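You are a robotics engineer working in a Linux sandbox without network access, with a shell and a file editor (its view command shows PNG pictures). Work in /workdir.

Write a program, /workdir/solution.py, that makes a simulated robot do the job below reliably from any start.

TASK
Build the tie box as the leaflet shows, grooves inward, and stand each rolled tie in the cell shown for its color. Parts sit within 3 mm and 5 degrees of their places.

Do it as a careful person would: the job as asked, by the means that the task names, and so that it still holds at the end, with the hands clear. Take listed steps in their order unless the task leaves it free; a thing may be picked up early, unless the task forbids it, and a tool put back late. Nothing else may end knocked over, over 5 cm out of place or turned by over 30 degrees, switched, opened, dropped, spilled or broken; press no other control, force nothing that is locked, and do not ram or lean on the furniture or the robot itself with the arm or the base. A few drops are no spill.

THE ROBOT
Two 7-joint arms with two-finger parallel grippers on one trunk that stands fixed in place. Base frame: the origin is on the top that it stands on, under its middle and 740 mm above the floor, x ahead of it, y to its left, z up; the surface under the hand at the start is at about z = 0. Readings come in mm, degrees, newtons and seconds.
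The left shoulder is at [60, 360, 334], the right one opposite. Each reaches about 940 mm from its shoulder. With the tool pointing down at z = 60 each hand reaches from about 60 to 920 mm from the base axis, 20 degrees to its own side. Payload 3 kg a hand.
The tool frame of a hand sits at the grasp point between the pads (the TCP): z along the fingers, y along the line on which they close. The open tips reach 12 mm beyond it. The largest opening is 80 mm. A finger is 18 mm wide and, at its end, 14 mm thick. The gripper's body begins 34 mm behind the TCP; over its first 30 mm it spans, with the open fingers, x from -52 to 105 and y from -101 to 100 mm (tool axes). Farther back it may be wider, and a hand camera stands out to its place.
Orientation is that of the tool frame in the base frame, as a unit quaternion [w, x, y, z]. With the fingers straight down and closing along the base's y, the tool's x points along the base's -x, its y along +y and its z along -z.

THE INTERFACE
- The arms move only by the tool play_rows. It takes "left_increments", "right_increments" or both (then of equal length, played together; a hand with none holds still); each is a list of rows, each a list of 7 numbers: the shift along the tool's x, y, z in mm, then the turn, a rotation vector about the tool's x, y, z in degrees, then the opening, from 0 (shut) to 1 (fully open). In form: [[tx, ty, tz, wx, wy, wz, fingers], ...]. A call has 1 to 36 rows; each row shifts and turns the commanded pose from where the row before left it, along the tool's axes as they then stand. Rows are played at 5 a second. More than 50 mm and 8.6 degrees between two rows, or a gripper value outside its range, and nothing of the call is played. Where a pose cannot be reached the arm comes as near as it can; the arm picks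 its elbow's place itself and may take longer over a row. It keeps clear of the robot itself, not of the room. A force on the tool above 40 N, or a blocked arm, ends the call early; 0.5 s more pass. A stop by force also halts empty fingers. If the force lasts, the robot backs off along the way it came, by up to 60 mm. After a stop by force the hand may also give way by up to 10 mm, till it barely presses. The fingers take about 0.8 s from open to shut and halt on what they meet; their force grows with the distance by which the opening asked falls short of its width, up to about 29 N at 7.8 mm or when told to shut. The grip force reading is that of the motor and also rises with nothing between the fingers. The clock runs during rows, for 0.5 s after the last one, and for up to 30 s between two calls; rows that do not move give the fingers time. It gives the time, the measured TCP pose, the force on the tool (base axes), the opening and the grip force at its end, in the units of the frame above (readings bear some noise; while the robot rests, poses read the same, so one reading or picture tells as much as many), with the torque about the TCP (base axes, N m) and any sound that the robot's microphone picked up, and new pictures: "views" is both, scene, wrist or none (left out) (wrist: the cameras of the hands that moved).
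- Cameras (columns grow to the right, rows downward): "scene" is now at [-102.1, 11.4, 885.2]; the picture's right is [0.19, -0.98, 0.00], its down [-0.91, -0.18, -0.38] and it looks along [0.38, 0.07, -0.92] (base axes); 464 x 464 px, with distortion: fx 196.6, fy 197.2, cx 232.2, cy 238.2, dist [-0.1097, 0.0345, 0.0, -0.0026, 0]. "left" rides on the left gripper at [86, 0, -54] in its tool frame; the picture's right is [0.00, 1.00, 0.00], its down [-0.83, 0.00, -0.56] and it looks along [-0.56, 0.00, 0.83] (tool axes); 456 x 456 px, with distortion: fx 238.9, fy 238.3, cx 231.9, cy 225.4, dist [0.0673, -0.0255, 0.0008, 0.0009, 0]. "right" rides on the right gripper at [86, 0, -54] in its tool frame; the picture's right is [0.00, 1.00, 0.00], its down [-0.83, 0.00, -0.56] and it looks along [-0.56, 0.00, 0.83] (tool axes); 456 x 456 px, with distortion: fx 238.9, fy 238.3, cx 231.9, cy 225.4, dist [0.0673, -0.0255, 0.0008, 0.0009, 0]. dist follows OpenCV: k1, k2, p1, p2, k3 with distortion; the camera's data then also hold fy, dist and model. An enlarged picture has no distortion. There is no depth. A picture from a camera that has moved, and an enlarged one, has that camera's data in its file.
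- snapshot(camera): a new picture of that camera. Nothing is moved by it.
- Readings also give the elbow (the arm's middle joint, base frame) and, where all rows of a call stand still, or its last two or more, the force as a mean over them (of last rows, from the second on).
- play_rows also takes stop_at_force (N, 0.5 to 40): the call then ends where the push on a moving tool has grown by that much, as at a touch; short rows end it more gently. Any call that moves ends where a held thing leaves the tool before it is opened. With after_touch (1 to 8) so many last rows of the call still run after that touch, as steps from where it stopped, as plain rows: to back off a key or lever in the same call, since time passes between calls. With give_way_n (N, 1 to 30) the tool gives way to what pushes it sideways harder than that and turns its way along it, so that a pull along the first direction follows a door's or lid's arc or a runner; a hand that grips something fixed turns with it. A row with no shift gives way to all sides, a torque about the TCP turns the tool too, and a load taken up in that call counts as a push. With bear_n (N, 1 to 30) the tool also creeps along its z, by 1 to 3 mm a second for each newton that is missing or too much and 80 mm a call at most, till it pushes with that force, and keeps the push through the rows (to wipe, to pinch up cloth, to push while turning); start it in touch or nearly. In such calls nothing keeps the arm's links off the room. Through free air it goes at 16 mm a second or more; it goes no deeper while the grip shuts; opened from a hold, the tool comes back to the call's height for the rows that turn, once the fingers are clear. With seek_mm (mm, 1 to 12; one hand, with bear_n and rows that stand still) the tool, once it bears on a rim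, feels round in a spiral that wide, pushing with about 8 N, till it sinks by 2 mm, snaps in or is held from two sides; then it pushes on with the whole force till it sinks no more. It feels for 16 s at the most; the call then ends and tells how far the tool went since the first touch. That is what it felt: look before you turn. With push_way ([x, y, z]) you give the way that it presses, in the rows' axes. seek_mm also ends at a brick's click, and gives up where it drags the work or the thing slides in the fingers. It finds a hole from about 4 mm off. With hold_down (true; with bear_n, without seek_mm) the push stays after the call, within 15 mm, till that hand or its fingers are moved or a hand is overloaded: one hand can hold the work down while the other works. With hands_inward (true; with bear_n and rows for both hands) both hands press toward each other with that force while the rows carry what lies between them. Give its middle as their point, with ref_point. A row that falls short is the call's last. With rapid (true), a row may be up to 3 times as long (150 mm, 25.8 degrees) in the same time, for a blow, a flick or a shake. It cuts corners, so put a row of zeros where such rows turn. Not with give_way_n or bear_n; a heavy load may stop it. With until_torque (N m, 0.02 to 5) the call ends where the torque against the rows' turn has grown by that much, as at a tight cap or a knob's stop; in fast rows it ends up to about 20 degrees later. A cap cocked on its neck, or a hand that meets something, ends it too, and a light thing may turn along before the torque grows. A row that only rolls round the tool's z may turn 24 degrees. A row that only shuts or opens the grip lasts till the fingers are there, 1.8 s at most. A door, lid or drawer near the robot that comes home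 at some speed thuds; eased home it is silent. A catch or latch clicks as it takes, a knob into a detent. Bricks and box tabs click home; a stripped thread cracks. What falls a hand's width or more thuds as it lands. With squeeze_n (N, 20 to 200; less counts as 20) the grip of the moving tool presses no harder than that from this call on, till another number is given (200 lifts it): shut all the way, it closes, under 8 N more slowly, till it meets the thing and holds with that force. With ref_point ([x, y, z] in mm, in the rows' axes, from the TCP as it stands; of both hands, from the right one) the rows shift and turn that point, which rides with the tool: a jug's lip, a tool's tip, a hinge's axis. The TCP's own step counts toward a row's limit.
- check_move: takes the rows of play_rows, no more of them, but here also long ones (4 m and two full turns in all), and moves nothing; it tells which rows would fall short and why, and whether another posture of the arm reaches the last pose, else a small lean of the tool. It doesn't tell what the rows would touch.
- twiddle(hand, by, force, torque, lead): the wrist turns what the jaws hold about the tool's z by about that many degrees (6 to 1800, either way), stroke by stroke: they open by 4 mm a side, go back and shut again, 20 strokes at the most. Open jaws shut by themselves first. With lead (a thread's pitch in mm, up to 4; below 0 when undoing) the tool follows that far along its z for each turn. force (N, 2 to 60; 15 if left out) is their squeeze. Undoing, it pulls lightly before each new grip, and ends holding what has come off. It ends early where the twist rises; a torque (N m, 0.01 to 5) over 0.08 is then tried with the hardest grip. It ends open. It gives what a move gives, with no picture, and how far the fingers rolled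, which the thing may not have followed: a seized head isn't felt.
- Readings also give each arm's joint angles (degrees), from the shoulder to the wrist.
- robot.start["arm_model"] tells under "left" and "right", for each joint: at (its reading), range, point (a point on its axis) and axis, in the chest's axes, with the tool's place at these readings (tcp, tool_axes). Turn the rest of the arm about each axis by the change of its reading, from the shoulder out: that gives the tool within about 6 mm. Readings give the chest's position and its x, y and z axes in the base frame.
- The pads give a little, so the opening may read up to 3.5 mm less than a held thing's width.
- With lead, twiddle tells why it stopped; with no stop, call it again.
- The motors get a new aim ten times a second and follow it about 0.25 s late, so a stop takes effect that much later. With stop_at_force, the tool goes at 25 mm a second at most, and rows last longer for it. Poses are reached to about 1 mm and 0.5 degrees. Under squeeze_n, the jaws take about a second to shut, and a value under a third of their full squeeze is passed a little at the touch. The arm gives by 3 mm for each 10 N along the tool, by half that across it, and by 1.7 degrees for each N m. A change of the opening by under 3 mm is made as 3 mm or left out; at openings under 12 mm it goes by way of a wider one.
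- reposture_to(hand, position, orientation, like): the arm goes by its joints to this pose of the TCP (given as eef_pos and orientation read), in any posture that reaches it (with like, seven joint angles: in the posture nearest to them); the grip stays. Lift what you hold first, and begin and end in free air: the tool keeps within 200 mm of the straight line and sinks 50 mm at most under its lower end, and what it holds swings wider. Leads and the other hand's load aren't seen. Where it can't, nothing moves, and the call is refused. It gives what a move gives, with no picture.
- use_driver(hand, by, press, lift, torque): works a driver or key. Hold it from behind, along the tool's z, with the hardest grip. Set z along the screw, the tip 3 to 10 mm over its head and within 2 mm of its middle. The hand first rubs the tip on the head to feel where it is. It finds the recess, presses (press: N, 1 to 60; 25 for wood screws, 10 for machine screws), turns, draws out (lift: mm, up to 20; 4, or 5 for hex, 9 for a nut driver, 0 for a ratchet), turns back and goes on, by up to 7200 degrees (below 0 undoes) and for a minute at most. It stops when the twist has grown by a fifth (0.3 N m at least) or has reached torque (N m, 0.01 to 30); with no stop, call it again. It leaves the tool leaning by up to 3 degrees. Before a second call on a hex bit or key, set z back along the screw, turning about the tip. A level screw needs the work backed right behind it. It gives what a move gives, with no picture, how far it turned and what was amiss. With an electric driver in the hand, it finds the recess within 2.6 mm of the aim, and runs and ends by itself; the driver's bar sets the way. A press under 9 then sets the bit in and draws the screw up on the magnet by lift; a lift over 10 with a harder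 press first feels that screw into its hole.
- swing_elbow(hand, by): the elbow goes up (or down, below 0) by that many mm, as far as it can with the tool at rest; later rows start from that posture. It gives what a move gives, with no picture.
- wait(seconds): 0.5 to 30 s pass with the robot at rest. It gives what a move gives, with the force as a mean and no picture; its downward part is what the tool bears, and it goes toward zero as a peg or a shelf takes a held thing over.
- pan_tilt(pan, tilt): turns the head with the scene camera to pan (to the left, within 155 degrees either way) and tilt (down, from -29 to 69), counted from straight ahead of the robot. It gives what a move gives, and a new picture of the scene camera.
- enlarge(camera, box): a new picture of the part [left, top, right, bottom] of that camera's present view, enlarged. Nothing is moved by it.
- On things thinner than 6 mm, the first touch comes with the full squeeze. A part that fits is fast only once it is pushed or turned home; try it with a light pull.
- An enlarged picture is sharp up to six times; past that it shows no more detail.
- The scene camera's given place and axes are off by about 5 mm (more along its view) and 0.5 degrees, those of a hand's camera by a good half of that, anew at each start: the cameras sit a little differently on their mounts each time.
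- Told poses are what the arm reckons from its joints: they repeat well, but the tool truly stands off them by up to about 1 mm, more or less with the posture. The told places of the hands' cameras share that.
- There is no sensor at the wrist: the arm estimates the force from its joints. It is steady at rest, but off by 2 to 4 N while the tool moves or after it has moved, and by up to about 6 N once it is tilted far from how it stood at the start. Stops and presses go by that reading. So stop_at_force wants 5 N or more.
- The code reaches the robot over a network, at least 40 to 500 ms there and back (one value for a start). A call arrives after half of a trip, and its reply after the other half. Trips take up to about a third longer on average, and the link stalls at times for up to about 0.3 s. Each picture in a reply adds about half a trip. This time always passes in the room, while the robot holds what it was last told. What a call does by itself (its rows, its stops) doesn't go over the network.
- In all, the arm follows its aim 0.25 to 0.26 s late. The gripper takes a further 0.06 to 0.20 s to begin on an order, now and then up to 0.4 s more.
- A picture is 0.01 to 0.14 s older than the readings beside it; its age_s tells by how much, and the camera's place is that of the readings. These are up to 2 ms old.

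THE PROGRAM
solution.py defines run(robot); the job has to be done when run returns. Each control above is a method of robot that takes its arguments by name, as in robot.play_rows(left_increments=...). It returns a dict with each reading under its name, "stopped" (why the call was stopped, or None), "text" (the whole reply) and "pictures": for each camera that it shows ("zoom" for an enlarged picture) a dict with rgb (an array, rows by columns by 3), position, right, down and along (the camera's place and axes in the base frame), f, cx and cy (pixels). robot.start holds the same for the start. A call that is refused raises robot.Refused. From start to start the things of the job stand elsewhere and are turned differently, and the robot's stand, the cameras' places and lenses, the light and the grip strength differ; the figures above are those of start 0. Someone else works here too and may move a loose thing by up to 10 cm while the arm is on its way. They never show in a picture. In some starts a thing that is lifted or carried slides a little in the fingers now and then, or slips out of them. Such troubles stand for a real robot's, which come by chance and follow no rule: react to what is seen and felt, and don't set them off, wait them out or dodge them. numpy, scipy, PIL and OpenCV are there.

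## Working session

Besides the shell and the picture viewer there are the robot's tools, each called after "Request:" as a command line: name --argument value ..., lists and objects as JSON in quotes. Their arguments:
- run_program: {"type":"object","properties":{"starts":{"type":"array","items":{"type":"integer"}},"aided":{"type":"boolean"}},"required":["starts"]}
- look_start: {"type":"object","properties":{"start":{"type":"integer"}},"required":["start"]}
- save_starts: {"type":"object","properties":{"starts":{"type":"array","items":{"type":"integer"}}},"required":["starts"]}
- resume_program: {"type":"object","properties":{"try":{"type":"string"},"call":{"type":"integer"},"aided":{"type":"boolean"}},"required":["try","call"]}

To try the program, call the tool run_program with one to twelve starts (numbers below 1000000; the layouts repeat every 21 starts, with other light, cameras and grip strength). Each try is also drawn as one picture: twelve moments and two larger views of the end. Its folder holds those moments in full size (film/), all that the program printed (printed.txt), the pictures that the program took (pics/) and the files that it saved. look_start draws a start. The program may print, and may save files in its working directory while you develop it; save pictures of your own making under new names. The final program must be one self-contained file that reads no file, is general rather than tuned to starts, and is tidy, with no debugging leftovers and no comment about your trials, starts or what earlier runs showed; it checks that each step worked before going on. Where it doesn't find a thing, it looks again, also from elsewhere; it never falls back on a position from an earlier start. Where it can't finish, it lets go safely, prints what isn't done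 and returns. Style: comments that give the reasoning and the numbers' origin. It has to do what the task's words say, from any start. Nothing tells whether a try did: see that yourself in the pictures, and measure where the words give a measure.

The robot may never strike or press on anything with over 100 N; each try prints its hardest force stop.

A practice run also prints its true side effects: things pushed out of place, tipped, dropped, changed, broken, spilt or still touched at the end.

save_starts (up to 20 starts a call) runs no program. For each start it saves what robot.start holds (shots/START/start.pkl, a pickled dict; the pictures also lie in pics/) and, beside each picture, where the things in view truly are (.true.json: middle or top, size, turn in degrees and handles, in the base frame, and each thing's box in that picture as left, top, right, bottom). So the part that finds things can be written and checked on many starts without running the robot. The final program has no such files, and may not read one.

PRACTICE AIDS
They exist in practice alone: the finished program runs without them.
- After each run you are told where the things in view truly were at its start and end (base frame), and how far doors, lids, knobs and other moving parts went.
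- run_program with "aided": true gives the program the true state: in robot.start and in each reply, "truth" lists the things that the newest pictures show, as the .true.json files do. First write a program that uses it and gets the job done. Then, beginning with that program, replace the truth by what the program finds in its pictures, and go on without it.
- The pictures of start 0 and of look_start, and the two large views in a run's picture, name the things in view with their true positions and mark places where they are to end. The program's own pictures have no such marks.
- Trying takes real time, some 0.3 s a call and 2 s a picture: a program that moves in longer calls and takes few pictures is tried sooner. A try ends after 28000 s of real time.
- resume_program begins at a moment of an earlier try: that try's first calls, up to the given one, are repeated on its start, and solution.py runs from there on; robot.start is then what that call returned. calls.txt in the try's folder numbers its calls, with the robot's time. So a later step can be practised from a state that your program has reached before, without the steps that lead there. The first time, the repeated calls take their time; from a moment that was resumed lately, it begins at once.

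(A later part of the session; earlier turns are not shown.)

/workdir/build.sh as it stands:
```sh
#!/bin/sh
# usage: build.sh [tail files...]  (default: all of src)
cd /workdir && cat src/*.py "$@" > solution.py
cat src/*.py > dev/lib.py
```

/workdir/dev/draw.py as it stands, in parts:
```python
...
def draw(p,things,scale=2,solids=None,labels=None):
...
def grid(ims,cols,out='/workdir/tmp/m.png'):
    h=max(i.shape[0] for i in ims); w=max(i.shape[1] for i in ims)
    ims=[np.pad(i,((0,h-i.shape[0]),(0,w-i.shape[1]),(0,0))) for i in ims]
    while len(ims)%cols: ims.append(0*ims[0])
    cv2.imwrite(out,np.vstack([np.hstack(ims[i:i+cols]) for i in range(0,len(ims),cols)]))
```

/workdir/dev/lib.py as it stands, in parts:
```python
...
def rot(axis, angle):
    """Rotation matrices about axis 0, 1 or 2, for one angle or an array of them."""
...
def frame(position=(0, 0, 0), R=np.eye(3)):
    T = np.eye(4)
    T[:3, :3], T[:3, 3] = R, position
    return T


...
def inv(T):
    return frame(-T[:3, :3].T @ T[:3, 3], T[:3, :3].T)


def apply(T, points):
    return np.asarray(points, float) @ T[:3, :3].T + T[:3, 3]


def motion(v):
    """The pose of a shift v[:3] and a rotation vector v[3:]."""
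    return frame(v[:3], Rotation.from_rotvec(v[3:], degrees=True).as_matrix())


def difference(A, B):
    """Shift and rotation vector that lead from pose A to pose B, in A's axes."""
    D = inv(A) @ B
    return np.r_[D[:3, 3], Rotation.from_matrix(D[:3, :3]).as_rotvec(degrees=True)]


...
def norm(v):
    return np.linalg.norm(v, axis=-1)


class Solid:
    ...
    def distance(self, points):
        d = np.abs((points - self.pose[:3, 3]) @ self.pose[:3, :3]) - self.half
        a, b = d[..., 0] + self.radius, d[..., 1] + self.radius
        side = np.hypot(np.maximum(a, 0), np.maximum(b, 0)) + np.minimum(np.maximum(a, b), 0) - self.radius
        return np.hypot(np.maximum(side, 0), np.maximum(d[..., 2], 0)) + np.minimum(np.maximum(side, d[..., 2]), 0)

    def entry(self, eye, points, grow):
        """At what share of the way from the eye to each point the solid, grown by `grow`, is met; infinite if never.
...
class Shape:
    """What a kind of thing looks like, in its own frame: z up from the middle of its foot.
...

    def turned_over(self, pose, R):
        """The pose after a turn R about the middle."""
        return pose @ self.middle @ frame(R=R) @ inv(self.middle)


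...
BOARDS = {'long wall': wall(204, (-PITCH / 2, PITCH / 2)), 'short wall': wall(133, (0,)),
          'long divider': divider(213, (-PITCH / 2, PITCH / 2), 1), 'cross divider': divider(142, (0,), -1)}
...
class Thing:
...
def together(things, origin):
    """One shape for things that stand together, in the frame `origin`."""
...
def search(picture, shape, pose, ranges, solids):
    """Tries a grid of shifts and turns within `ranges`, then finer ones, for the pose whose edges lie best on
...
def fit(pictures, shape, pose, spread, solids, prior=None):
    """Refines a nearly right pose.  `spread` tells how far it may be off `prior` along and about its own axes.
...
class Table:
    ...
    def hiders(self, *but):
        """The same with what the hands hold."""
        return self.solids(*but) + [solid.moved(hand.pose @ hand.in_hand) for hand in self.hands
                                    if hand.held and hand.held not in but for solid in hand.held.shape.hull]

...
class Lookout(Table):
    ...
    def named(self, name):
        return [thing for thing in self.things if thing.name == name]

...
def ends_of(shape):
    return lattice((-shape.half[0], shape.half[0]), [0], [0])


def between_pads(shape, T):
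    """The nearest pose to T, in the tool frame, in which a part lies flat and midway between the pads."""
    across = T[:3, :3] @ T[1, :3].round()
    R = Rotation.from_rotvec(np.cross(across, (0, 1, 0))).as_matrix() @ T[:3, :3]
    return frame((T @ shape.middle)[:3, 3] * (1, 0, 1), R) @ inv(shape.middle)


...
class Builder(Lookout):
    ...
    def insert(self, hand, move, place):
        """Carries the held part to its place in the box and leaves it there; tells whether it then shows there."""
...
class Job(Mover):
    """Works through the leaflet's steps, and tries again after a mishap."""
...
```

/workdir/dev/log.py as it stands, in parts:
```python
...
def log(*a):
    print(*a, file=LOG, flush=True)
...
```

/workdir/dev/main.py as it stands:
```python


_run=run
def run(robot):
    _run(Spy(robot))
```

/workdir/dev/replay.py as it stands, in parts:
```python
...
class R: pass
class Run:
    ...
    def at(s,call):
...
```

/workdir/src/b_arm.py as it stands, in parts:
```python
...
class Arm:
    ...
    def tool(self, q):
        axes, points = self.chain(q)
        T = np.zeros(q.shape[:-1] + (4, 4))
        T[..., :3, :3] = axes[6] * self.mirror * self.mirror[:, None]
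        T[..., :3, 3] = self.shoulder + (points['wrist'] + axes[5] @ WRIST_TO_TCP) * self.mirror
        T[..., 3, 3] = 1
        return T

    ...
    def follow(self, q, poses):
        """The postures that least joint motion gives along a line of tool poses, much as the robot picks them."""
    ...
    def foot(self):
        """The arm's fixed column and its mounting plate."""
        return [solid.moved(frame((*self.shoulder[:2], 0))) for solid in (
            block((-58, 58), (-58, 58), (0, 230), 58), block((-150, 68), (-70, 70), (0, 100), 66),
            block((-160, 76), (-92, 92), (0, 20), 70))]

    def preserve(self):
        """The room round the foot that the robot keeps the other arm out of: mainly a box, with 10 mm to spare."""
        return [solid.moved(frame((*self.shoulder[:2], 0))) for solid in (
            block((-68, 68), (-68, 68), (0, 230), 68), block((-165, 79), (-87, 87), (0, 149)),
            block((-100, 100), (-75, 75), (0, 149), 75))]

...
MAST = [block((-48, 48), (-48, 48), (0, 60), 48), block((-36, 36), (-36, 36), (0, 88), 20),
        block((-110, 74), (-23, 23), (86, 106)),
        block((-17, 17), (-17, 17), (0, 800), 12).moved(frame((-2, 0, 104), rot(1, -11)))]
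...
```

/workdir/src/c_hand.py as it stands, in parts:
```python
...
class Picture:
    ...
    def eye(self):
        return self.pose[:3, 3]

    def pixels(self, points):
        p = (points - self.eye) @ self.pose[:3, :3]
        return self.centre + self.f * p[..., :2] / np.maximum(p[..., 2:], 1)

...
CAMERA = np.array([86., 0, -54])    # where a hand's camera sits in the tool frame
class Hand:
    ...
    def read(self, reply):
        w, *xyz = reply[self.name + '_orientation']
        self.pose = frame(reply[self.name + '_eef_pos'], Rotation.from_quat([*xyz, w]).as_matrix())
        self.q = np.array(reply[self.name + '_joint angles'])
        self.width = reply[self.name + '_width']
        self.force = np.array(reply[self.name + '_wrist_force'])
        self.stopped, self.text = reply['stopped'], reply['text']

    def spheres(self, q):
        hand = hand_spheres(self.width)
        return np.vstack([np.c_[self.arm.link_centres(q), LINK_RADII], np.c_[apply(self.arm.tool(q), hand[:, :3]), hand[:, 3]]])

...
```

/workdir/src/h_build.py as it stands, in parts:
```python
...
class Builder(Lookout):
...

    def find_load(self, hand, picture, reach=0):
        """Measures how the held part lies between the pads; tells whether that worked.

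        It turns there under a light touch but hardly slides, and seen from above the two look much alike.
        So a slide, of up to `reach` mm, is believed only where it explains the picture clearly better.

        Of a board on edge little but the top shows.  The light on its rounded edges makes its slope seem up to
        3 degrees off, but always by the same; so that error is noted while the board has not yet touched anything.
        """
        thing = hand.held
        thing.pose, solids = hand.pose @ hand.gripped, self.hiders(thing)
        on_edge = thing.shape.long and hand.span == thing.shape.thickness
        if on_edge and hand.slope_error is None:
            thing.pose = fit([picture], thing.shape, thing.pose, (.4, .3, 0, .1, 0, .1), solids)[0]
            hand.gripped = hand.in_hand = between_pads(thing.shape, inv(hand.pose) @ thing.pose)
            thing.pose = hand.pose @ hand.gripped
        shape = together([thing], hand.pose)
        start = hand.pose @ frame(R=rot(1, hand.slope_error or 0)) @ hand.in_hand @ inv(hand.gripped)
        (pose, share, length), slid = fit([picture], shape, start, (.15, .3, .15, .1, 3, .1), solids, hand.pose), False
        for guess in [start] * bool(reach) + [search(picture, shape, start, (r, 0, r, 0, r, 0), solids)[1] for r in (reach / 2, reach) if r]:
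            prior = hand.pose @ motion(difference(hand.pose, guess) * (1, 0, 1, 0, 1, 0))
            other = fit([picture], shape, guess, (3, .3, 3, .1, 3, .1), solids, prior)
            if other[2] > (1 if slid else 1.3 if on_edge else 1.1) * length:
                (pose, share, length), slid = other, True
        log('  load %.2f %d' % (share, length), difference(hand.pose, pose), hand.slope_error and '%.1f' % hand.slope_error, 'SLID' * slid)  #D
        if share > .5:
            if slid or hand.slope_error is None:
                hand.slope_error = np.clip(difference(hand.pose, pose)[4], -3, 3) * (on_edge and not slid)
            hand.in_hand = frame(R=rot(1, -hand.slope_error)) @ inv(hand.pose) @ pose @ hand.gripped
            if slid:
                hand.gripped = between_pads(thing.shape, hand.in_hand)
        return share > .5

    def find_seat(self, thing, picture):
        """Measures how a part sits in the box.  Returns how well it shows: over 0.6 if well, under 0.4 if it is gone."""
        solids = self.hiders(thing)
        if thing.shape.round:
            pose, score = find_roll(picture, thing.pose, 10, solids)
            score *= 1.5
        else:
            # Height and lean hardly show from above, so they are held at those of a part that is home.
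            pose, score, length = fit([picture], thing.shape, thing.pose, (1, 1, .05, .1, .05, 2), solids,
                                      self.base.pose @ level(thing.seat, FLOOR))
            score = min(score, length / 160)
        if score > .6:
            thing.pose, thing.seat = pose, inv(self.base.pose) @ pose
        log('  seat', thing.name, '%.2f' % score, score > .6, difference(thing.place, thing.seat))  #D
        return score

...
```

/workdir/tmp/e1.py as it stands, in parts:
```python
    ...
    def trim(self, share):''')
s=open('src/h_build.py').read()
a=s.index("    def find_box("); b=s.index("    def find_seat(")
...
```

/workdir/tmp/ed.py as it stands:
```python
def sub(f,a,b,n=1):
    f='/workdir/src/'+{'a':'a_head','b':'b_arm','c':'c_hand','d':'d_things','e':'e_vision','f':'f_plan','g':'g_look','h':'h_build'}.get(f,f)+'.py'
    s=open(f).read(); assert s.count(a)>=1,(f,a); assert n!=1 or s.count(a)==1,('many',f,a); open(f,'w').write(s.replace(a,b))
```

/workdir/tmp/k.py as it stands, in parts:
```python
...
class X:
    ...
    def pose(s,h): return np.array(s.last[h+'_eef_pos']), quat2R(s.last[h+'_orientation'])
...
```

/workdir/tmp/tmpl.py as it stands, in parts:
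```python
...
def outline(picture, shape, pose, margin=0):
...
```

```bash
cd /workdir && grep -E "^=====|DROPPED|^FALLEN |MISSED|Trouble:" runs/029_start35/log.txt | sed 's/<run_path>.//; s/the commanded pose.*//; s/np.float64//; s/array//g' | cut -c1-125 | tail -n +2; grep -B3 -h "left the tool" runs/029_start35/log.txt | grep -E "^#.*(left the tool|STOP)" | cut -c1-100
```

```text
===== corner post left 0 lean 0 [ 0.  0. 51.] [108.5  73. ]
===== corner post right 39 lean 10 [ 0.    0.   52.04] [-108.5  -73. ]
===== corner post right 69 lean 30 [ 0.  0. 54.] [108.5 -73. ]
Trouble: the right arm was stopped: stopped in row 3 (right hand): the held thing left the tool; 
DROPPED corner post [ 93.2  25.5 109.5]
===== corner post right 71 lean 30 [ 0.  0. 54.] [108.5 -73. ]
Trouble: the right arm was stopped: stopped in row 3 (right hand): the held thing left the tool; 
DROPPED corner post [ 91.7  25.6 109.6]
FALLEN corner post 0.86 (([ 89.29, -21.66,  12.  ]), ([ 1., -0.,  0.]), (0.8234977795577734))
===== set aside corner post None
===== set aside yellow tie ('left', 0, ([ 0.,  0., 66.]), ([ 0.,  0., -1.]))
Trouble: the left arm was stopped: stopped in row 3 (left hand): the held thing left the tool; 
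DROPPED yellow tie [242.8 -15.5 121.4]
===== set aside corner post None
===== set aside yellow tie ('left', 0, ([ 0.,  0., 66.]), ([ 0.,  0., -1.]))
===== set down yellow tie left [520. -80.] -149.99999999999997 tilt 0
===== set aside corner post None
===== set aside red tie ('right', 17, ([ 0.,  0., 66.]), ([ 0.,  0., -1.]))
===== set down red tie right [ 520. -280.] -59.99999999999999 tilt 0
Trouble: the right arm was stopped: stopped (right hand): the held thing left the tool; 
DROPPED red tie [159.6 105.8 184.9]
===== set aside corner post None
===== set aside red tie ('right', 1, ([ 0.,  0., 66.]), ([ 0.,  0., -1.]))
===== set down red tie right [ 520. -280.] 0.0 tilt 0
===== set aside corner post ('right', 412, ([3.35, 0.  , 9.28]), ([-0.67,  0.  ,  0.74]))
Trouble: the right arm was stopped: stopped in row 4 (right hand): the held thing left the tool; 
DROPPED corner post [132.4  44.   66.4]
FALLEN corner post 0.89 (([99.6 , -5.87, 12.  ]), ([-0.,  1.,  0.]), (-33.33755585930068))
===== set aside corner post ('right', 386, ([0.  , 3.35, 9.28]), ([-0.  , -0.67,  0.74]))
===== set down corner post right [254.02 -45.  ] 59.99999999999999 tilt 90
===== set aside corner post ('right', 39, ([ 0.  ,  4.64, 48.87]), ([-0.  , -0.93, -0.37]))
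===== set down corner post right [280. -60.] 29.999999999999996 tilt 0
===== corner post left 5 lean 0 [ 0.  0. 51.] [108.5 -73. ]
===== corner post left 77 lean 30 [ 0.  0. 54.] [-108.5   73. ]
===== set aside long wall ('left', 66, ([72.,  0., 41.]), ([ 0., -0., -1.]))
Trouble: the left arm was stopped: stopped in row 4 (left hand): the held thing left the tool; 
DROPPED long wall [349.  586.5 107.2]
FALLEN long wall 0.22 (([282.3 , 589.72,  34.01]), ([ 0.  , -0.01,  1.  ]), (-3.0047239101136807))
===== long wall left 67 lean 10 [16.  0. 40.] [ 0. 73.]
===== long wall left 47 lean 30 [-2.  0. 40.] [  0. -73.]
===== set aside short wall ('left', 91, ([54.5,  0. , 41. ]), ([-0.26, -0.  , -0.97]))
===== set down short wall left [ 400. -220.] 180.0 tilt 0
===== short wall right 2 lean 0 [-19.5   0.   40. ] [-108.5    0. ]
===== short wall left 68 lean 10 [19.5  0.  40. ] [108.5   0. ]
===== long divider left 50 lean 30 [-20.5   0.   36. ] [0. 0.]
Trouble: the left arm was stopped: stopped in row 4 (left hand): the held thing left the tool; 
DROPPED long divider [255.4 553.9  98.9]
FALLEN long divider 0.36 (([274.11, 552.54,  32.2 ]), ([-0.,  0.,  1.]), (-3.3358120389153902))
===== long divider left 49 lean 30 [-20.5   0.   36. ] [0. 0.]
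===== cross divider left 96 lean 30 [29.  0. 36.] [-35.5   0. ]
===== cross divider left 92 lean 0 [-27.   0.  36.] [35.5  0. ]
===== green tie left 36 lean 30 [ 0.  0. 69.] [-71.   35.5]
===== purple tie left 21 lean 10 [ 0.    0.   67.04] [ 0.  35.5]
===== white tie right 16 lean 0 [ 0.  0. 66.] [71.  35.5]
Trouble: the right arm was stopped: stopped (right hand): the held thing left the tool; 
DROPPED white tie [397.7 -44.3 121.8]
===== white tie right 15 lean 0 [ 0.  0. 66.] [71.  35.5]
===== red tie right 15 lean 0 [ 0.  0. 66.] [-71.  -35.5]
===== blue tie left 73 lean 30 [ 0.  0. 69.] [  0.  -35.5]
Trouble: the left arm cannot go there: it found no way there; nothing moved
===== blue tie left 73 lean 30 [ 0.  0. 69.] [  0.  -35.5]
Trouble: no free way for the left arm
===== blue tie right 92 lean -18 [ 0.    0.   67.85] [  0.  -35.5]
===== yellow tie right 16 lean 0 [ 0.  0. 66.] [ 71.  -35.5]
===== adjust purple tie right [-2.  0. -0.  0.  0. -0.]
===== adjust red tie right [-2.5  0.5  0.   0.   0.  -0. ]
#163 t210 rows r 3 [ 93.3  25.5 109.5] F [ 1.5 -1.1 -1.9] T [0.1  0.07 0.06] w 0.0 right joints allo
#186 t239 rows r 3 [ 91.8  25.5 109.6] F [ 0.9 -1.  -0.1] T [-0.17 -0.22  0.02] w 0.0 right joints a
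#235 t312 rows l 3 [242.8 -15.4 121.4] F [0.7 1.5 0.1] T [-0.12 -0.02 -0.04] w 21.4 left joints allo
#295 t398 rep r [171. 103. 185.] [ -4.  28.  82. 135. -35.  53. -94.] OFF 3.3 stopped (right hand): 
#345 t462 rows r 4 [132.4  44.   66.5] F [-0.3 -0.7 -0.6] T [-0.17 -0.13  0.29] w 0.0 right joints a
#498 t672 rows l 4 [349.  586.5 107.2] F [-0.4  0.8 -0.2] T [-0.03 -0.16 -0.1 ] w 0.0 left joints al
#738 t1016 rows l 4 [255.4 553.9  99. ] F [ 0.  -1.1 -1. ] T [ 0.08 -0.1  -0.06] w 0.0 left joints a
#953 t1317 rep r [398. -45. 155.] [ 42.   8.   2. 145.  -0.  27. -62.] OFF 5.2 stopped (right hand):
```

```bash
cd /workdir && awk '/===== cross divider/{p=1} /===== .* tie/{p=0} p' runs/029_start32/log.txt | grep -E "^=====|PECK|LOWER|SEEK|  ends|Trouble:|  load|^down" | sed 's/cross divider//' | cut -c1-150 | head -64
```

```text
=====  left 78 lean 30 [27.  0. 36.] [35.5  0. ]
  load 0.99 532 [ 3.3  -0.08 -4.07 -0.03 -6.98 -0.05] None SLID
  load 0.99 532 [ 0.02 -0.07  0.   -0.03  0.11 -0.02] -0.0 
  load 0.99 532 [ 0.01 -0.07  0.   -0.02  0.12 -0.02] -0.0 
  load 0.99 532 [ 0.02 -0.07  0.   -0.03  0.19 -0.02] -0.0 
  load 0.99 528 [ 0.02 -0.06  0.   -0.03  0.07 -0.02] -0.0 
PECK  [-71.  -0.  -0.] (0, 0) [ 0.76 -0.15  2.45] [-0.85 -0.29 -5.47] IN [ 2.6 -0.2  0.3]
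  load 0.99 528 [ 0.02 -0.07  0.   -0.03  0.02 -0.03] -0.0 
  load 0.87 444 [-0.01 -0.07 -0.02  0.01  2.91 -0.01] -0.0 
PECK  [71.  0.  0.] (0, 0) [ 0.04 -0.15  2.57] [ 0.2  -0.75 -1.  ] BLOCKED [ 0.  -0.6  5.6]
  load 0.87 448 [-0.   -0.07 -0.01  0.01  2.6  -0.  ] -0.0 
  load 0.89 460 [-0.   -0.06 -0.01  0.01  3.67 -0.02] -0.0 
  load 0.95 484 [ 0.03 -0.04  0.01 -0.02  3.32 -0.  ] -0.0 
  load 0.77 396 [-0.   -0.02 -0.02  0.02  2.69  0.04] -0.0 
PECK  [71.  0.  0.] (0, 0) [-0.38  0.05  2.11] [-1.11 -0.33 -3.38] IN [ 2.9 -1.1  6.6]
LOWER 41.2 [ 1.5 -0.8  1.2] True
  load 0.73 360 [-0.   -0.04 -0.01 -0.03  2.86  0.01] -0.0 
  ends [-0.09 -0.04 40.23 -0.1  -0.03 41.62]
SEEK 37.7 [2.1 0.  7.3] None
  load 0.70 364 [-0.01 -0.01 -0.02 -0.03  1.93  0.02] -0.0 
  ends [-2.82  0.07 39.32 -2.86  2.3  36.94]
LOWER 38.3 [1.8 0.4 1.5] True
  load 0.70 348 [-0.    0.01 -0.01 -0.01  1.49  0.02] -0.0 
  ends [ 0.02 -0.82 38.65  0.01  0.35 38.  ]
SEEK 37.3 [-1.6 -1.2  8.7] None
  load 0.57 268 [-0.02 -0.08 -0.04  0.06  3.1   0.02] -0.0 
  ends [ 1.01  1.61 34.85  0.97  0.64 38.36]
LOWER 37.4 [2.  0.7 1.3] True
  load 0.65 324 [-0.01 -0.05 -0.02 -0.01  2.17  0.01] -0.0 
  ends [-0.14  0.52 38.32 -0.15 -0.51 36.97]
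SEEK 36.6 [2.5 0.1 6.4] None
  load 0.71 360 [-0.01 -0.01 -0.02 -0.02  1.6  -0.01] -0.0 
  ends [-1.22  0.91 39.29 -1.28  2.14 35.34]
LOWER 36.8 [2.4 0.3 0.1] True
  load 0.71 348 [-0.01 -0.02 -0.02 -0.02  1.94 -0.  ] -0.0 
  ends [ 1.4   0.39 36.33  1.39  1.86 36.83]
SEEK 34.7 [ 3.6 -0.4  6.2] None
  load 0.69 340 [ 0.   -0.03 -0.01 -0.02  0.65 -0.  ] -0.0 
  ends [-2.97  4.04 36.06 -2.99  2.25 34.02]
<run_path>.Trouble: the  does not go home
===== set down  left [ 520. -120.] 29.999999999999996 tilt 0
  load 0.67 340 [-0.02  0.17 -0.03  0.02  5.22 -0.03] -0.0 
down [-0.52 -0.64  5.56] [0.9 0.6 1. ]
=====  right 22 lean 0 [-15.   0.  36.] [-35.5   0. ]
  load 0.99 940 [ 0.02 -0.08 -0.04 -0.06  0.34 -0.01] None 
  load 0.99 944 [ 0.03 -0.05 -0.03 -0.08  0.37 -0.01] 0.3 
  load 0.99 948 [ 0.04 -0.06 -0.03 -0.09  0.39 -0.02] 0.3 
PECK  [-71.  -0.  -0.] (0, 0) [ 0.3  -0.14  1.92] [-0.31 -0.27 -5.83] IN [-1.8  0.4 -0.2]
  load 1.00 956 [ 0.06 -0.04 -0.02 -0.12  0.45 -0.02] 0.3 
  load 1.00 916 [ 0.13 -0.04 -0.02 -0.1   0.96 -0.03] 0.3 
PECK  [71.  0.  0.] (0, 0) [0.13 0.1  2.01] [ 0.26  0.21 -5.56] IN [-1.  -0.5 -0.7]
LOWER 0.3 [-2.5 -3.   4.2] False
=====  left 77 lean 30 [-27.   0.  36.] [35.5  0. ]
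  load 0.99 532 [ 3.74 -0.1  -4.46 -0.04 -7.09 -0.06] None SLID
  load 0.99 544 [ 0.01 -0.09 -0.   -0.03  0.3  -0.04] -0.0 
  load 0.99 540 [ 0.02 -0.1   0.01 -0.04  0.08 -0.04] -0.0 
  load 0.99 536 [ 0.01 -0.08 -0.   -0.03  0.3  -0.04] -0.0 
PECK  [71.  0.  0.] (0, 0) [ 0.35 -0.21  3.35] [ 0.22 -0.48 -5.87] IN [ 2.3  0.8 -0.6]
  load 0.99 532 [ 0.   -0.09 -0.   -0.03  0.87 -0.05] -0.0 
  load 0.94 504 [-0.01 -0.07 -0.01 -0.04  3.27 -0.02] -0.0 
PECK  [-71.  -0.  -0.] (0, 0) [-0.11  0.1   2.82] [-0.96  0.24  1.04] BLOCKED [ 2.9 -0.4 -0.3]
  load 0.89 484 [-0.02 -0.06 -0.02 -0.04  3.04 -0.02] -0.0 
  load 0.95 488 [-0.03 -0.09 -0.02 -0.04  5.9  -0.04] -0.0 
  load 0.90 484 [-0.03 -0.1  -0.02 -0.04  5.97 -0.04] -0.0 
```

```bash
cd /workdir && awk '/===== cross divider/{n++} n==1' runs/029_start32/log.txt | head -22 | sed 's/left joints.*//' | cut -c1-130; for s in 22 29 32 35; do awk '/^===== /{h=$0} /  load/&&/None/{if(h~/wall|divider/&&h!~/set/)print substr(h,7,45), $0}' runs/029_start$s/log.txt; done | grep -E "SLID|load 0.[0-8]" | cut -c1-150
```

```text
===== cross divider left 78 lean 30 [27.  0. 36.] [35.5  0. ]
#478 t635 rows l 2 [388.6 202.8 233.3] F [ 1.5  0.6 -0.2] T [-0.03  0.45  0.06] w 13.0 
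#479 t636 rep l [279. 415. 104.] [ -3.  -8.  -8. 167.  -9.  50.  -4.] OFF 4.1 
#481 pic left [0, 0, 456, 456]
rack 0.9833333333333333 [-0.38  0.27 -0.    0.   -0.   -0.02]
#482 pic left [93, 167, 381, 455]
  locate cross divider 0.89 True [305.99 415.03] [0.06 0.12 0.2 ]
#483 t638 rows l 1 [279.2 415.7 104.4] F [ 1.8 -0.6  0.7] T [ 0.21  0.34 -0.04] w 13.0 
#484 t642 rows l 4 [278.6 415.5  44. ] F [3.3 0.1 0.2] T [ 0.2   0.4  -0.04] w 13.0 
#485 t643 rows l 2 [278.6 415.5  43.8] F [ 1.7 -0.1  1.5] T [ 0.12  0.18 -0.04] w 5.0 
gripped 5.0 [ 0.24 -0.3   0.37 -0.05  0.38  0.04] [ 1.7 -0.1  1.5]
#486 t644 rows l 4 [279.1 415.4 103.6] F [ 1.3  0.2 -0.2] T [ 0.11  0.3  -0.02] w 5.0 
#487 t645 rep l [279. 416. 125.] [ -3. -12.  -8. 167. -10.  55.  -5.] OFF 2.1 
#488 t647 rep l [334. 337. 126.] [  9.  -8.   3. 163. -21.  51. -19.] OFF 4.2 
#489 t648 rep l [366. 226. 126.] [ 19.  -3.  14. 158. -37.  46. -32.] OFF 5.5 
#491 pic left [0, 0, 456, 456]
  load 0.99 532 [ 3.3  -0.08 -4.07 -0.03 -6.98 -0.05] None SLID
  box 0.92 3752 [ 0.12 -0.46 -0.28  0.02  0.04  0.02] z -0.28 tilt 0.04
#492 t652 rows l 5 [365.6 224.5 108.6] F [ 2.9 -0.2  1. ] T [0.   0.29 0.31] w 5.0 
#493 pic left [0, 0, 456, 456]
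  load 0.99 532 [ 0.02 -0.07  0.   -0.03  0.11 -0.02] -0.0 
  box 0.91 3356 [ 0.11 -0.    1.13 -0.08  0.05 -0.01] z 0.85 tilt 0.11
long wall left 84 lean 30 [-2.  0. 40.] [  0.   load 0.82 648 [ 0.01  0.11 -0.03 -0.04  0.01  0.06] None 
short wall left 2 lean 0 [19.5  0.  40. ] [10   load 0.89 756 [-0.08  0.23 -0.03 -0.   -0.52  0.02] None 
long divider left 79 lean 30 [-6.5  0.  36. ]   load 0.69 740 [ 0.01  0.16  0.01  0.07 -0.06 -0.03] None 
long divider left 35 lean 0 [-20.5   0.   36.   load 0.88 672 [ 0.02  0.07 -0.01 -0.   -0.23 -0.01] None 
long divider left 45 lean 30 [-20.5   0.   36   load 0.81 680 [ 0.04  0.23  0.02  0.02 -0.59  0.03] None 
cross divider left 78 lean 30 [27.  0. 36.] [   load 0.99 532 [ 3.3  -0.08 -4.07 -0.03 -6.98 -0.05] None SLID
cross divider left 77 lean 30 [-27.   0.  36.   load 0.99 532 [ 3.74 -0.1  -4.46 -0.04 -7.09 -0.06] None SLID
long wall left 47 lean 30 [-2.  0. 40.] [  0.   load 0.87 676 [ 0.03  0.39  0.03  0.01 -0.1   0.01] None 
short wall left 68 lean 10 [19.5  0.  40. ] [   load 0.77 584 [ 0.21  0.25  0.04  0.01 -1.98 -0.02] None 
```

```bash
cd /workdir && cat > tmp/t2.py <<'E'
import sys; sys.path.insert(0,'dev')
from replay import *
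r=Run('029_start32'); ims=[]
for c in (491,):
    j,h,p=r.at(c); T=h.pose@h.gripped; h.held.pose=T
    u=p.pixels(apply(T,ends_of(h.held.shape)+(0,0,46))); u=u[np.argmin(u[:,1]) if 0 else np.argmin(norm(u-228))]; print(u)
    for im in cv2.resize(p.rgb.astype(np.uint8),None,fx=4,fy=4,interpolation=cv2.INTER_CUBIC), draw(p,[h.held],4):
        x,y=(u*4).astype(int); ims.append(np.asarray(im)[max(y-130,0):y+250,x-130:x+130])
j,h,p=r.at(482); t=j.named('cross divider'); ims.append(cv2.resize(np.asarray(draw(p,t,1)),(380,380)))
grid(ims,3)
E
OMP_NUM_THREADS=1 python tmp/t2.py
```

```text
[242.74 224.3 ]
```

View /workdir/tmp/m.png

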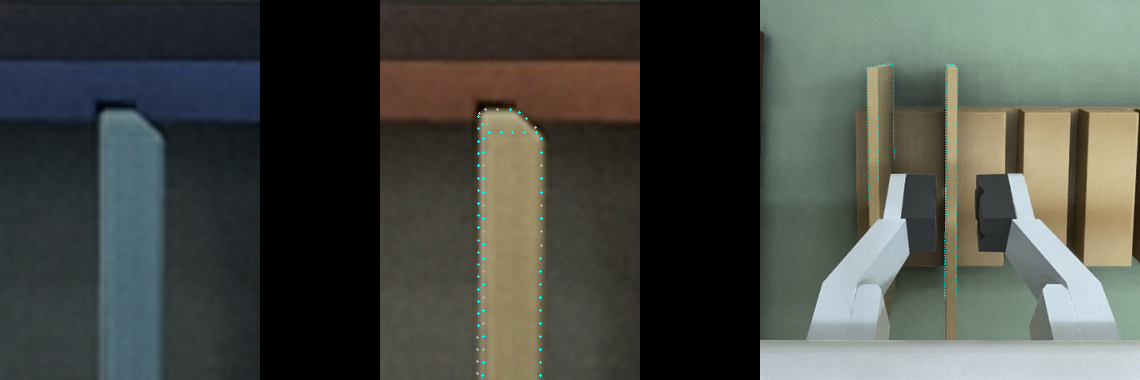

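```bash
cd /workdir && python - <<'E'
import sys; sys.path.insert(0,'tmp')
from ed import *
sub('d',"""    def turned_over(self""","""    def outline(self, eye):
        \"\"\"The shape with only those of its edges that bound it as it is seen from a point in its own frame.\"\"\"
        middles = self.edges.mean(1)
        aside = np.cross(middles - eye, self.edges[:, 1] - middles)
        hits = [np.isfinite(self.hull[0].entry(eye, middles + mm * aside / norm(aside)[:, None], 0)) for mm in (.05, -.05)]
        return Shape(self.hull, self.edges[~(hits[0] & hits[1])])

    def turned_over(self""")
E
./build.sh dev/log.py dev/main.py; cat > tmp/piv.py <<'E'
import sys; sys.path.insert(0,'dev')
from replay import *
for run in sys.argv[1:]:
    r=Run(run); last=None; n=0
    for c,d in r.st.items():
        hs=[(h,g) for h,g,nm in zip(d['hands'],d['gripped'],('left','right')) if h[3] and nm==d['hand'] and h[3] in BOARDS]
        if not hs: last=None; continue
        j,h,p=r.at(c); sh=h.held.shape
        if p.f>300 or abs(h.gripped[1,1])<.9: continue
        sol=j.hiders(h.held)
        if last is None:
            g=h.gripped; n=0
            lean=np.degrees(np.arcsin(inv(g)[2,0])); end=apply(g,ends_of(sh)+(0,0,sh.height))[:,0].max()
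            O=sh.outline(apply(inv(g),CAMERA))
            a=fit([p],sh,h.pose@g,(.4,.3,0,.1,0,.1),sol); b=fit([p],O,h.pose@g,(.4,.3,0,.1,0,.1),sol)
            print(f'\n{run[-2:]} {h.held.name[:7]} L{lean:.0f} e{end:.0f} x %.1f/%.1f s %.2f/%.2f:'%(difference(h.pose@g,a[0])[0],difference(h.pose@g,b[0])[0],a[1],b[1]),end=' ')
            g=between_pads(sh,inv(h.pose)@b[0]); st=np.eye(4)
        last=c; n+=1
        if n>7: continue
        S=together([Thing('',O,h.pose@g)],h.pose)
        pose,share,length=fit([p],S,h.pose@st,(.15,.3,.15,.1,3,.1),sol,h.pose); st=inv(h.pose)@pose
        print('%.1f'%difference(h.pose,pose)[4]+'!'*int(share<.7),end=' ')
E
OMP_NUM_THREADS=1 python tmp/piv.py 029_start22 029_start32 029_start29 029_start35
```

```text
22 long wa L15 e188 x -0.2/-0.1 s 0.98/1.00: -0.3 
22 long wa L-0 e86 x 0.1/0.1 s 0.96/0.97: 0.3 0.4 0.4 0.4 0.4 
22 long wa L30 e91 x -0.0/-0.0 s 0.82/0.81: -0.0 0.1 0.0 0.0 0.0 0.0 -0.0 
22 short w L30 e104 x 0.0/0.1 s 0.99/1.00: 0.4 
22 short w L10 e87 x 0.3/0.3 s 0.97/0.98: 0.0 0.2 0.3 0.2 0.2 
22 short w L-0 e21 x 1.0/0.5 s 0.96/0.81: -1.7 
22 short w L-0 e86 x -0.0/-0.2 s 0.89/0.91: -0.6 -0.8 -0.7 -0.7 -0.7 
22 long di L30 e92 x 0.0/0.0 s 0.69/0.76: -0.0 -0.0 -0.0 -0.0 -0.0 0.1 
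22 cross d L0 e12 x 0.0/0.1 s 0.92/0.95: 0.3 
22 cross d L20 e45 x 0.3/-0.1 s 0.97/0.99: 0.4 0.0 -0.2 0.2 0.4 
22 cross d L30 e117 x -0.2/-0.2 s 0.99/0.99: 3.6 
22 cross d L30 e43 x 0.3/0.2 s 1.00/1.00: 0.3 0.4 0.4 0.3 0.3 -1.0 
32 long wa L-0 e174 x -0.1/0.0 s 0.88/0.88: -1.1 
32 long wa L0 e86 x -0.1/-0.1 s 0.96/0.98: -0.1 -0.1 -0.1 -0.1 -0.3 -0.3 -0.3 
32 long wa L10 e87 x -0.0/-0.0 s 0.91/0.94: -1.2 -0.8 -0.8 -0.9 -0.9 
32 short w L-15 e9 x 0.2/0.1 s 1.00/1.00: 0.2 
32 short w L-0 e86 x -0.1/-0.1 s 0.95/0.95: -0.1 -0.3 -0.3 -0.3 -0.3 -0.3 
32 short w L10 e72 x -0.2/-0.0 s 0.91/0.98: -0.5 -0.9 -1.1 -1.0 -1.0 -0.8 -0.5 
32 long di L30 e80 x -0.1/0.1 s 0.81/0.83: -0.4 -0.4 -0.4 -0.4 -0.4 
32 cross d L30 e43 x -0.0/-0.1 s 0.85/0.81: -0.1 -0.2! -0.1 -0.2 -0.1! -0.2 0.1! 
32 cross d L0 e86 x 0.1/0.2 s 0.99/0.99: 0.4 0.5 0.5 0.5 1.8 
32 cross d L30 e43 x -0.2/-0.1 s 0.79/0.77: 0.3 0.4! 0.4 0.3! 0.0! 1.4 3.4! 
32 cross d L-0 e86 x -0.3/-0.3 s 0.92/0.94: 0.8 0.8 0.9 0.9 1.0 1.0 1.4 
29 long wa L0 e102 x 0.3/-0.0 s 0.99/0.99: -0.5 
29 long wa L-0 e87 x -0.1/-0.1 s 0.95/0.95: -0.1 -0.2 -0.1 -0.1 -0.1 -0.1 -0.1 
29 long wa L0 e86 x 0.1/0.1 s 0.95/0.95: 0.0 -0.0 -0.1 -0.1 -0.1 0.1 -0.0 
29 short w L0 e121 x -0.0/0.0 s 0.96/0.97: -0.8 
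29 short w L-0 e86 x -0.0/-0.0 s 0.98/0.98: -0.1 -0.1 -0.2 -0.1 -0.1 -0.1 
29 short w L10 e86 x 0.2/0.2 s 0.89/0.90: -0.6 -0.6 -0.7 0.1 0.0 0.0 0.2 
29 long di L0 e86 x 0.2/0.2 s 0.88/0.89: -0.2 -0.2 -0.2 -0.2 -0.3 
29 cross d L-0 e86 x 0.6/0.0 s 0.93/0.77: 2.6 2.6 2.6 2.6 2.6 2.6 2.7 
29 cross d L-0 e85 x 0.2/0.2 s 0.97/0.96: 1.0 0.9 0.9 1.0 1.1 
35 long wa L10 e86 x -0.1/-0.1 s 0.86/0.89: -1.5 -1.6 -1.7 -1.6 -1.6 -1.5 0.6 
35 long wa L30 e92 x 0.6/0.7 s 0.86/0.88: -0.0 -0.1 -0.0 -0.1 -0.1 -0.0 
35 short w L-15 e9 x -0.2/-0.1 s 0.99/0.99: 0.1 
35 short w L-0 e86 x -0.0/-0.0 s 0.97/0.97: 0.2 0.0 0.1 0.0 -0.2 
35 short w L10 e86 x 0.1/0.1 s 0.71/0.70: -2.1 -2.2 -2.1 -2.2 -2.2 
35 long di L30 e80 x 0.1/0.0 s 0.94/0.91: 0.7 0.6 0.6 0.6 0.5 0.5 -0.5 
35 cross d L30 e91 x 0.1/0.1 s 0.97/0.97: 0.1 0.0 0.0 0.1 0.1 
35 cross d L0 e43 x -0.4/-0.4 s 0.94/0.92: 1.8 1.2 1.2 1.2 2.1 
```

```bash
cd /workdir && python - <<'E'
s=open('src/h_build.py').read()
a=s.index("    def find_load(self"); b=s.index("    def find_seat(self")
new='''    def find_load(self, hand, picture, reach=0):
        """Measures how the held part lies between the pads; tells whether that worked.

        It turns there under a light touch but hardly slides, and seen from above the two look much alike.
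        So a slide, of up to `reach` mm, is believed only where it explains the picture clearly better.

        Of a board on edge only the outline shows well.  The light on its rounded edges makes its slope seem up to
        3 degrees off, but always by the same; so that error is noted while the board has not yet touched anything.
        """
        shape, solids = hand.held.shape, self.hiders(hand.held)
        on_edge = shape.long and hand.span == shape.thickness
        model = shape.outline(apply(inv(hand.gripped), CAMERA)) if on_edge else shape
        if on_edge and hand.slope_error is None:
            pose = fit([picture], model, hand.pose @ hand.gripped, (.4, .3, 0, .1, 0, .1), solids)[0]
            hand.gripped = hand.in_hand = between_pads(shape, inv(hand.pose) @ pose)
        model = together([Thing(hand.held.name, model, hand.gripped)], np.eye(4))    # so that it turns about the pads
        start = hand.pose @ frame(R=rot(1, hand.slope_error or 0)) @ hand.in_hand @ inv(hand.gripped)
        (pose, share, length), slid = fit([picture], model, start, (.15, .3, .15, .1, 3, .1), solids, hand.pose), False
        if reach and not (on_edge and share > .5):
            for guess in [start] + [search(picture, model, start, (r, 0, r, 0, r, 0), solids)[1] for r in (reach / 2, reach)]:
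                prior = hand.pose @ motion(difference(hand.pose, guess) * (1, 0, 1, 0, 1, 0))
                other = fit([picture], model, guess, (3, .3, 3, .1, 3, .1), solids, prior)
                if other[2] > (1 if slid else 1.1) * length:
                    (pose, share, length), slid = other, True
        log('  load %.2f %d' % (share, length), difference(hand.pose, pose), hand.slope_error and '%.1f' % hand.slope_error, 'SLID' * slid)  #D
        if share > .5:
            if slid or hand.slope_error is None:
                hand.slope_error = np.clip(difference(hand.pose, pose)[4], -3, 3) if on_edge and not slid else 0
            hand.in_hand = frame(R=rot(1, -hand.slope_error)) @ inv(hand.pose) @ pose @ hand.gripped
            if slid:
                hand.gripped = between_pads(shape, hand.in_hand)
        return share > .5

'''
open('src/h_build.py','w').write(s[:a]+new+s[b:])
E
./build.sh dev/log.py dev/main.py; for s in 22 29; do grep -B12 -E "Trouble: .*cannot go there" runs/029_start$s/log.txt | grep -E "^#.*(short by|REFUSED)|^=====" | sed -E 's/F \[.*w [0-9.]+//' | cut -c1-220; done
```

```text
#739 t1088 rows l 3 [  38.7 -225.7   93.3] : the arm would meet the robot's body; short by 7.0 mm and 0.0 degrees) left joints allow a turn about the tool's z of: [20.0, -30.0] 
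#754 t1110 rows l 4 [  44.6 -221.1   86.1] : the arm would meet the robot's body; short by 3.0 mm and 0.0 degrees) left joints allow a turn about the tool's z of: [0.0, -40.0] 
#575 t958 rows l 3 [  49.2 -224.7   94.6] : the arm would meet the robot's body; short by 8.0 mm and 0.0 degrees) left joints allow a turn about the tool's z of: [40.0, -30.0] 
#594 t988 rows l 3 [  50.1 -219.    88.5] : the arm would meet the robot's body; short by 19.0 mm and 0.0 degrees) left joints allow a turn about the tool's z of: [20.0, -60.0] 
```

```bash
cd /workdir && cat > tmp/t3.py <<'E'
import sys,re,glob; sys.path.insert(0,'dev')
from replay import *
r=R(); r.start=start(0); j=Job(r)
num=lambda s:np.array([float(x) for x in s.split()])
for f in sorted(glob.glob('runs/02[2-9]_*/log.txt')+glob.glob('runs/03*/log.txt')):
    q={}
    for l in open(f):
        m=re.match(r'#\d+ t\d+ rep (.) \[(.*?)\] \[(.*?)\]',l)
        if m: q[m[1]]=num(m[3])
        m=re.match(r'#\d+ t\d+ rows (.) \d+ \[(.*?)\].* w ([\d.]+).*robot.s body',l)
        if m and m[1] in q:
            h=j.hands[m[1]=='r']; o=j.other(h); T0=h.arm.tool(q[m[1]]); T=frame(num(m[2]),T0[:3,:3])
            Q=h.arm.follow(q[m[1]],[T0+s*(T-T0) for s in (.3,.6,1)])[-1]; h.width=float(m[3]); S=h.spheres(Q); out=[]
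            for nm,sols in ('mast',MAST),('pres',o.arm.preserve()),('foot',h.arm.foot()):
                g=np.array([s.distance(S[9:,:3])-S[9:,3] for s in sols]); a,b=np.unravel_index(g.argmin(),g.shape); out.append((round(g.min()),nm,int(a),int(b+9),S[b+9].round()))
            print(f[5:16],m[1],T[:3,3].round(),*sorted(out,key=lambda o:o[0])[:2])
E
OMP_NUM_THREADS=1 python tmp/t3.py | cut -c1-200 | awk '!s[$3 $4 $5 $6]++' | tail -14
```

```text
022_start32 l [308. 203.  99.] (175, 'foot', 0, 43, array([259., 207., 200.,  18.])) (253, 'mast', 2, 26, array([328., 120., 147.,  22.]))
022_start32 l [308. 202.  99.] (175, 'foot', 0, 43, array([259., 207., 200.,  18.])) (253, 'mast', 2, 26, array([328., 120., 147.,  22.]))
022_start34 l [  90. -223.   92.] (16, 'pres', 1, 40, array([  81., -248.,  155.,   10.])) (31, 'mast', 3, 16, array([ 46., -33., 305.,  42.]))
026_start29 l [  49. -225.   94.] (13, 'pres', 1, 40, array([  46., -252.,  156.,   10.])) (21, 'mast', 3, 16, array([ 38., -26., 305.,  42.]))
026_start29 l [  50. -219.   91.] (18, 'pres', 1, 41, array([  52., -246.,  154.,   10.])) (30, 'mast', 3, 17, array([ 54., -52., 256.,  50.]))
029_start22 l [  39. -226.   93.] (13, 'pres', 1, 40, array([  30., -251.,  156.,   10.])) (33, 'mast', 3, 17, array([ 53., -58., 258.,  50.]))
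029_start22 l [  45. -221.   86.] (20, 'pres', 1, 46, array([  76., -246.,   84.,    7.])) (32, 'mast', 2, 17, array([ 91., -14., 187.,  50.]))
029_start29 l [  49. -225.   95.] (14, 'pres', 1, 40, array([  48., -251.,  157.,   10.])) (23, 'mast', 3, 16, array([ 39., -25., 305.,  42.]))
029_start29 l [  50. -219.   88.] (18, 'pres', 1, 41, array([  52., -246.,  151.,   10.])) (30, 'mast', 3, 17, array([ 54., -52., 254.,  50.]))
```

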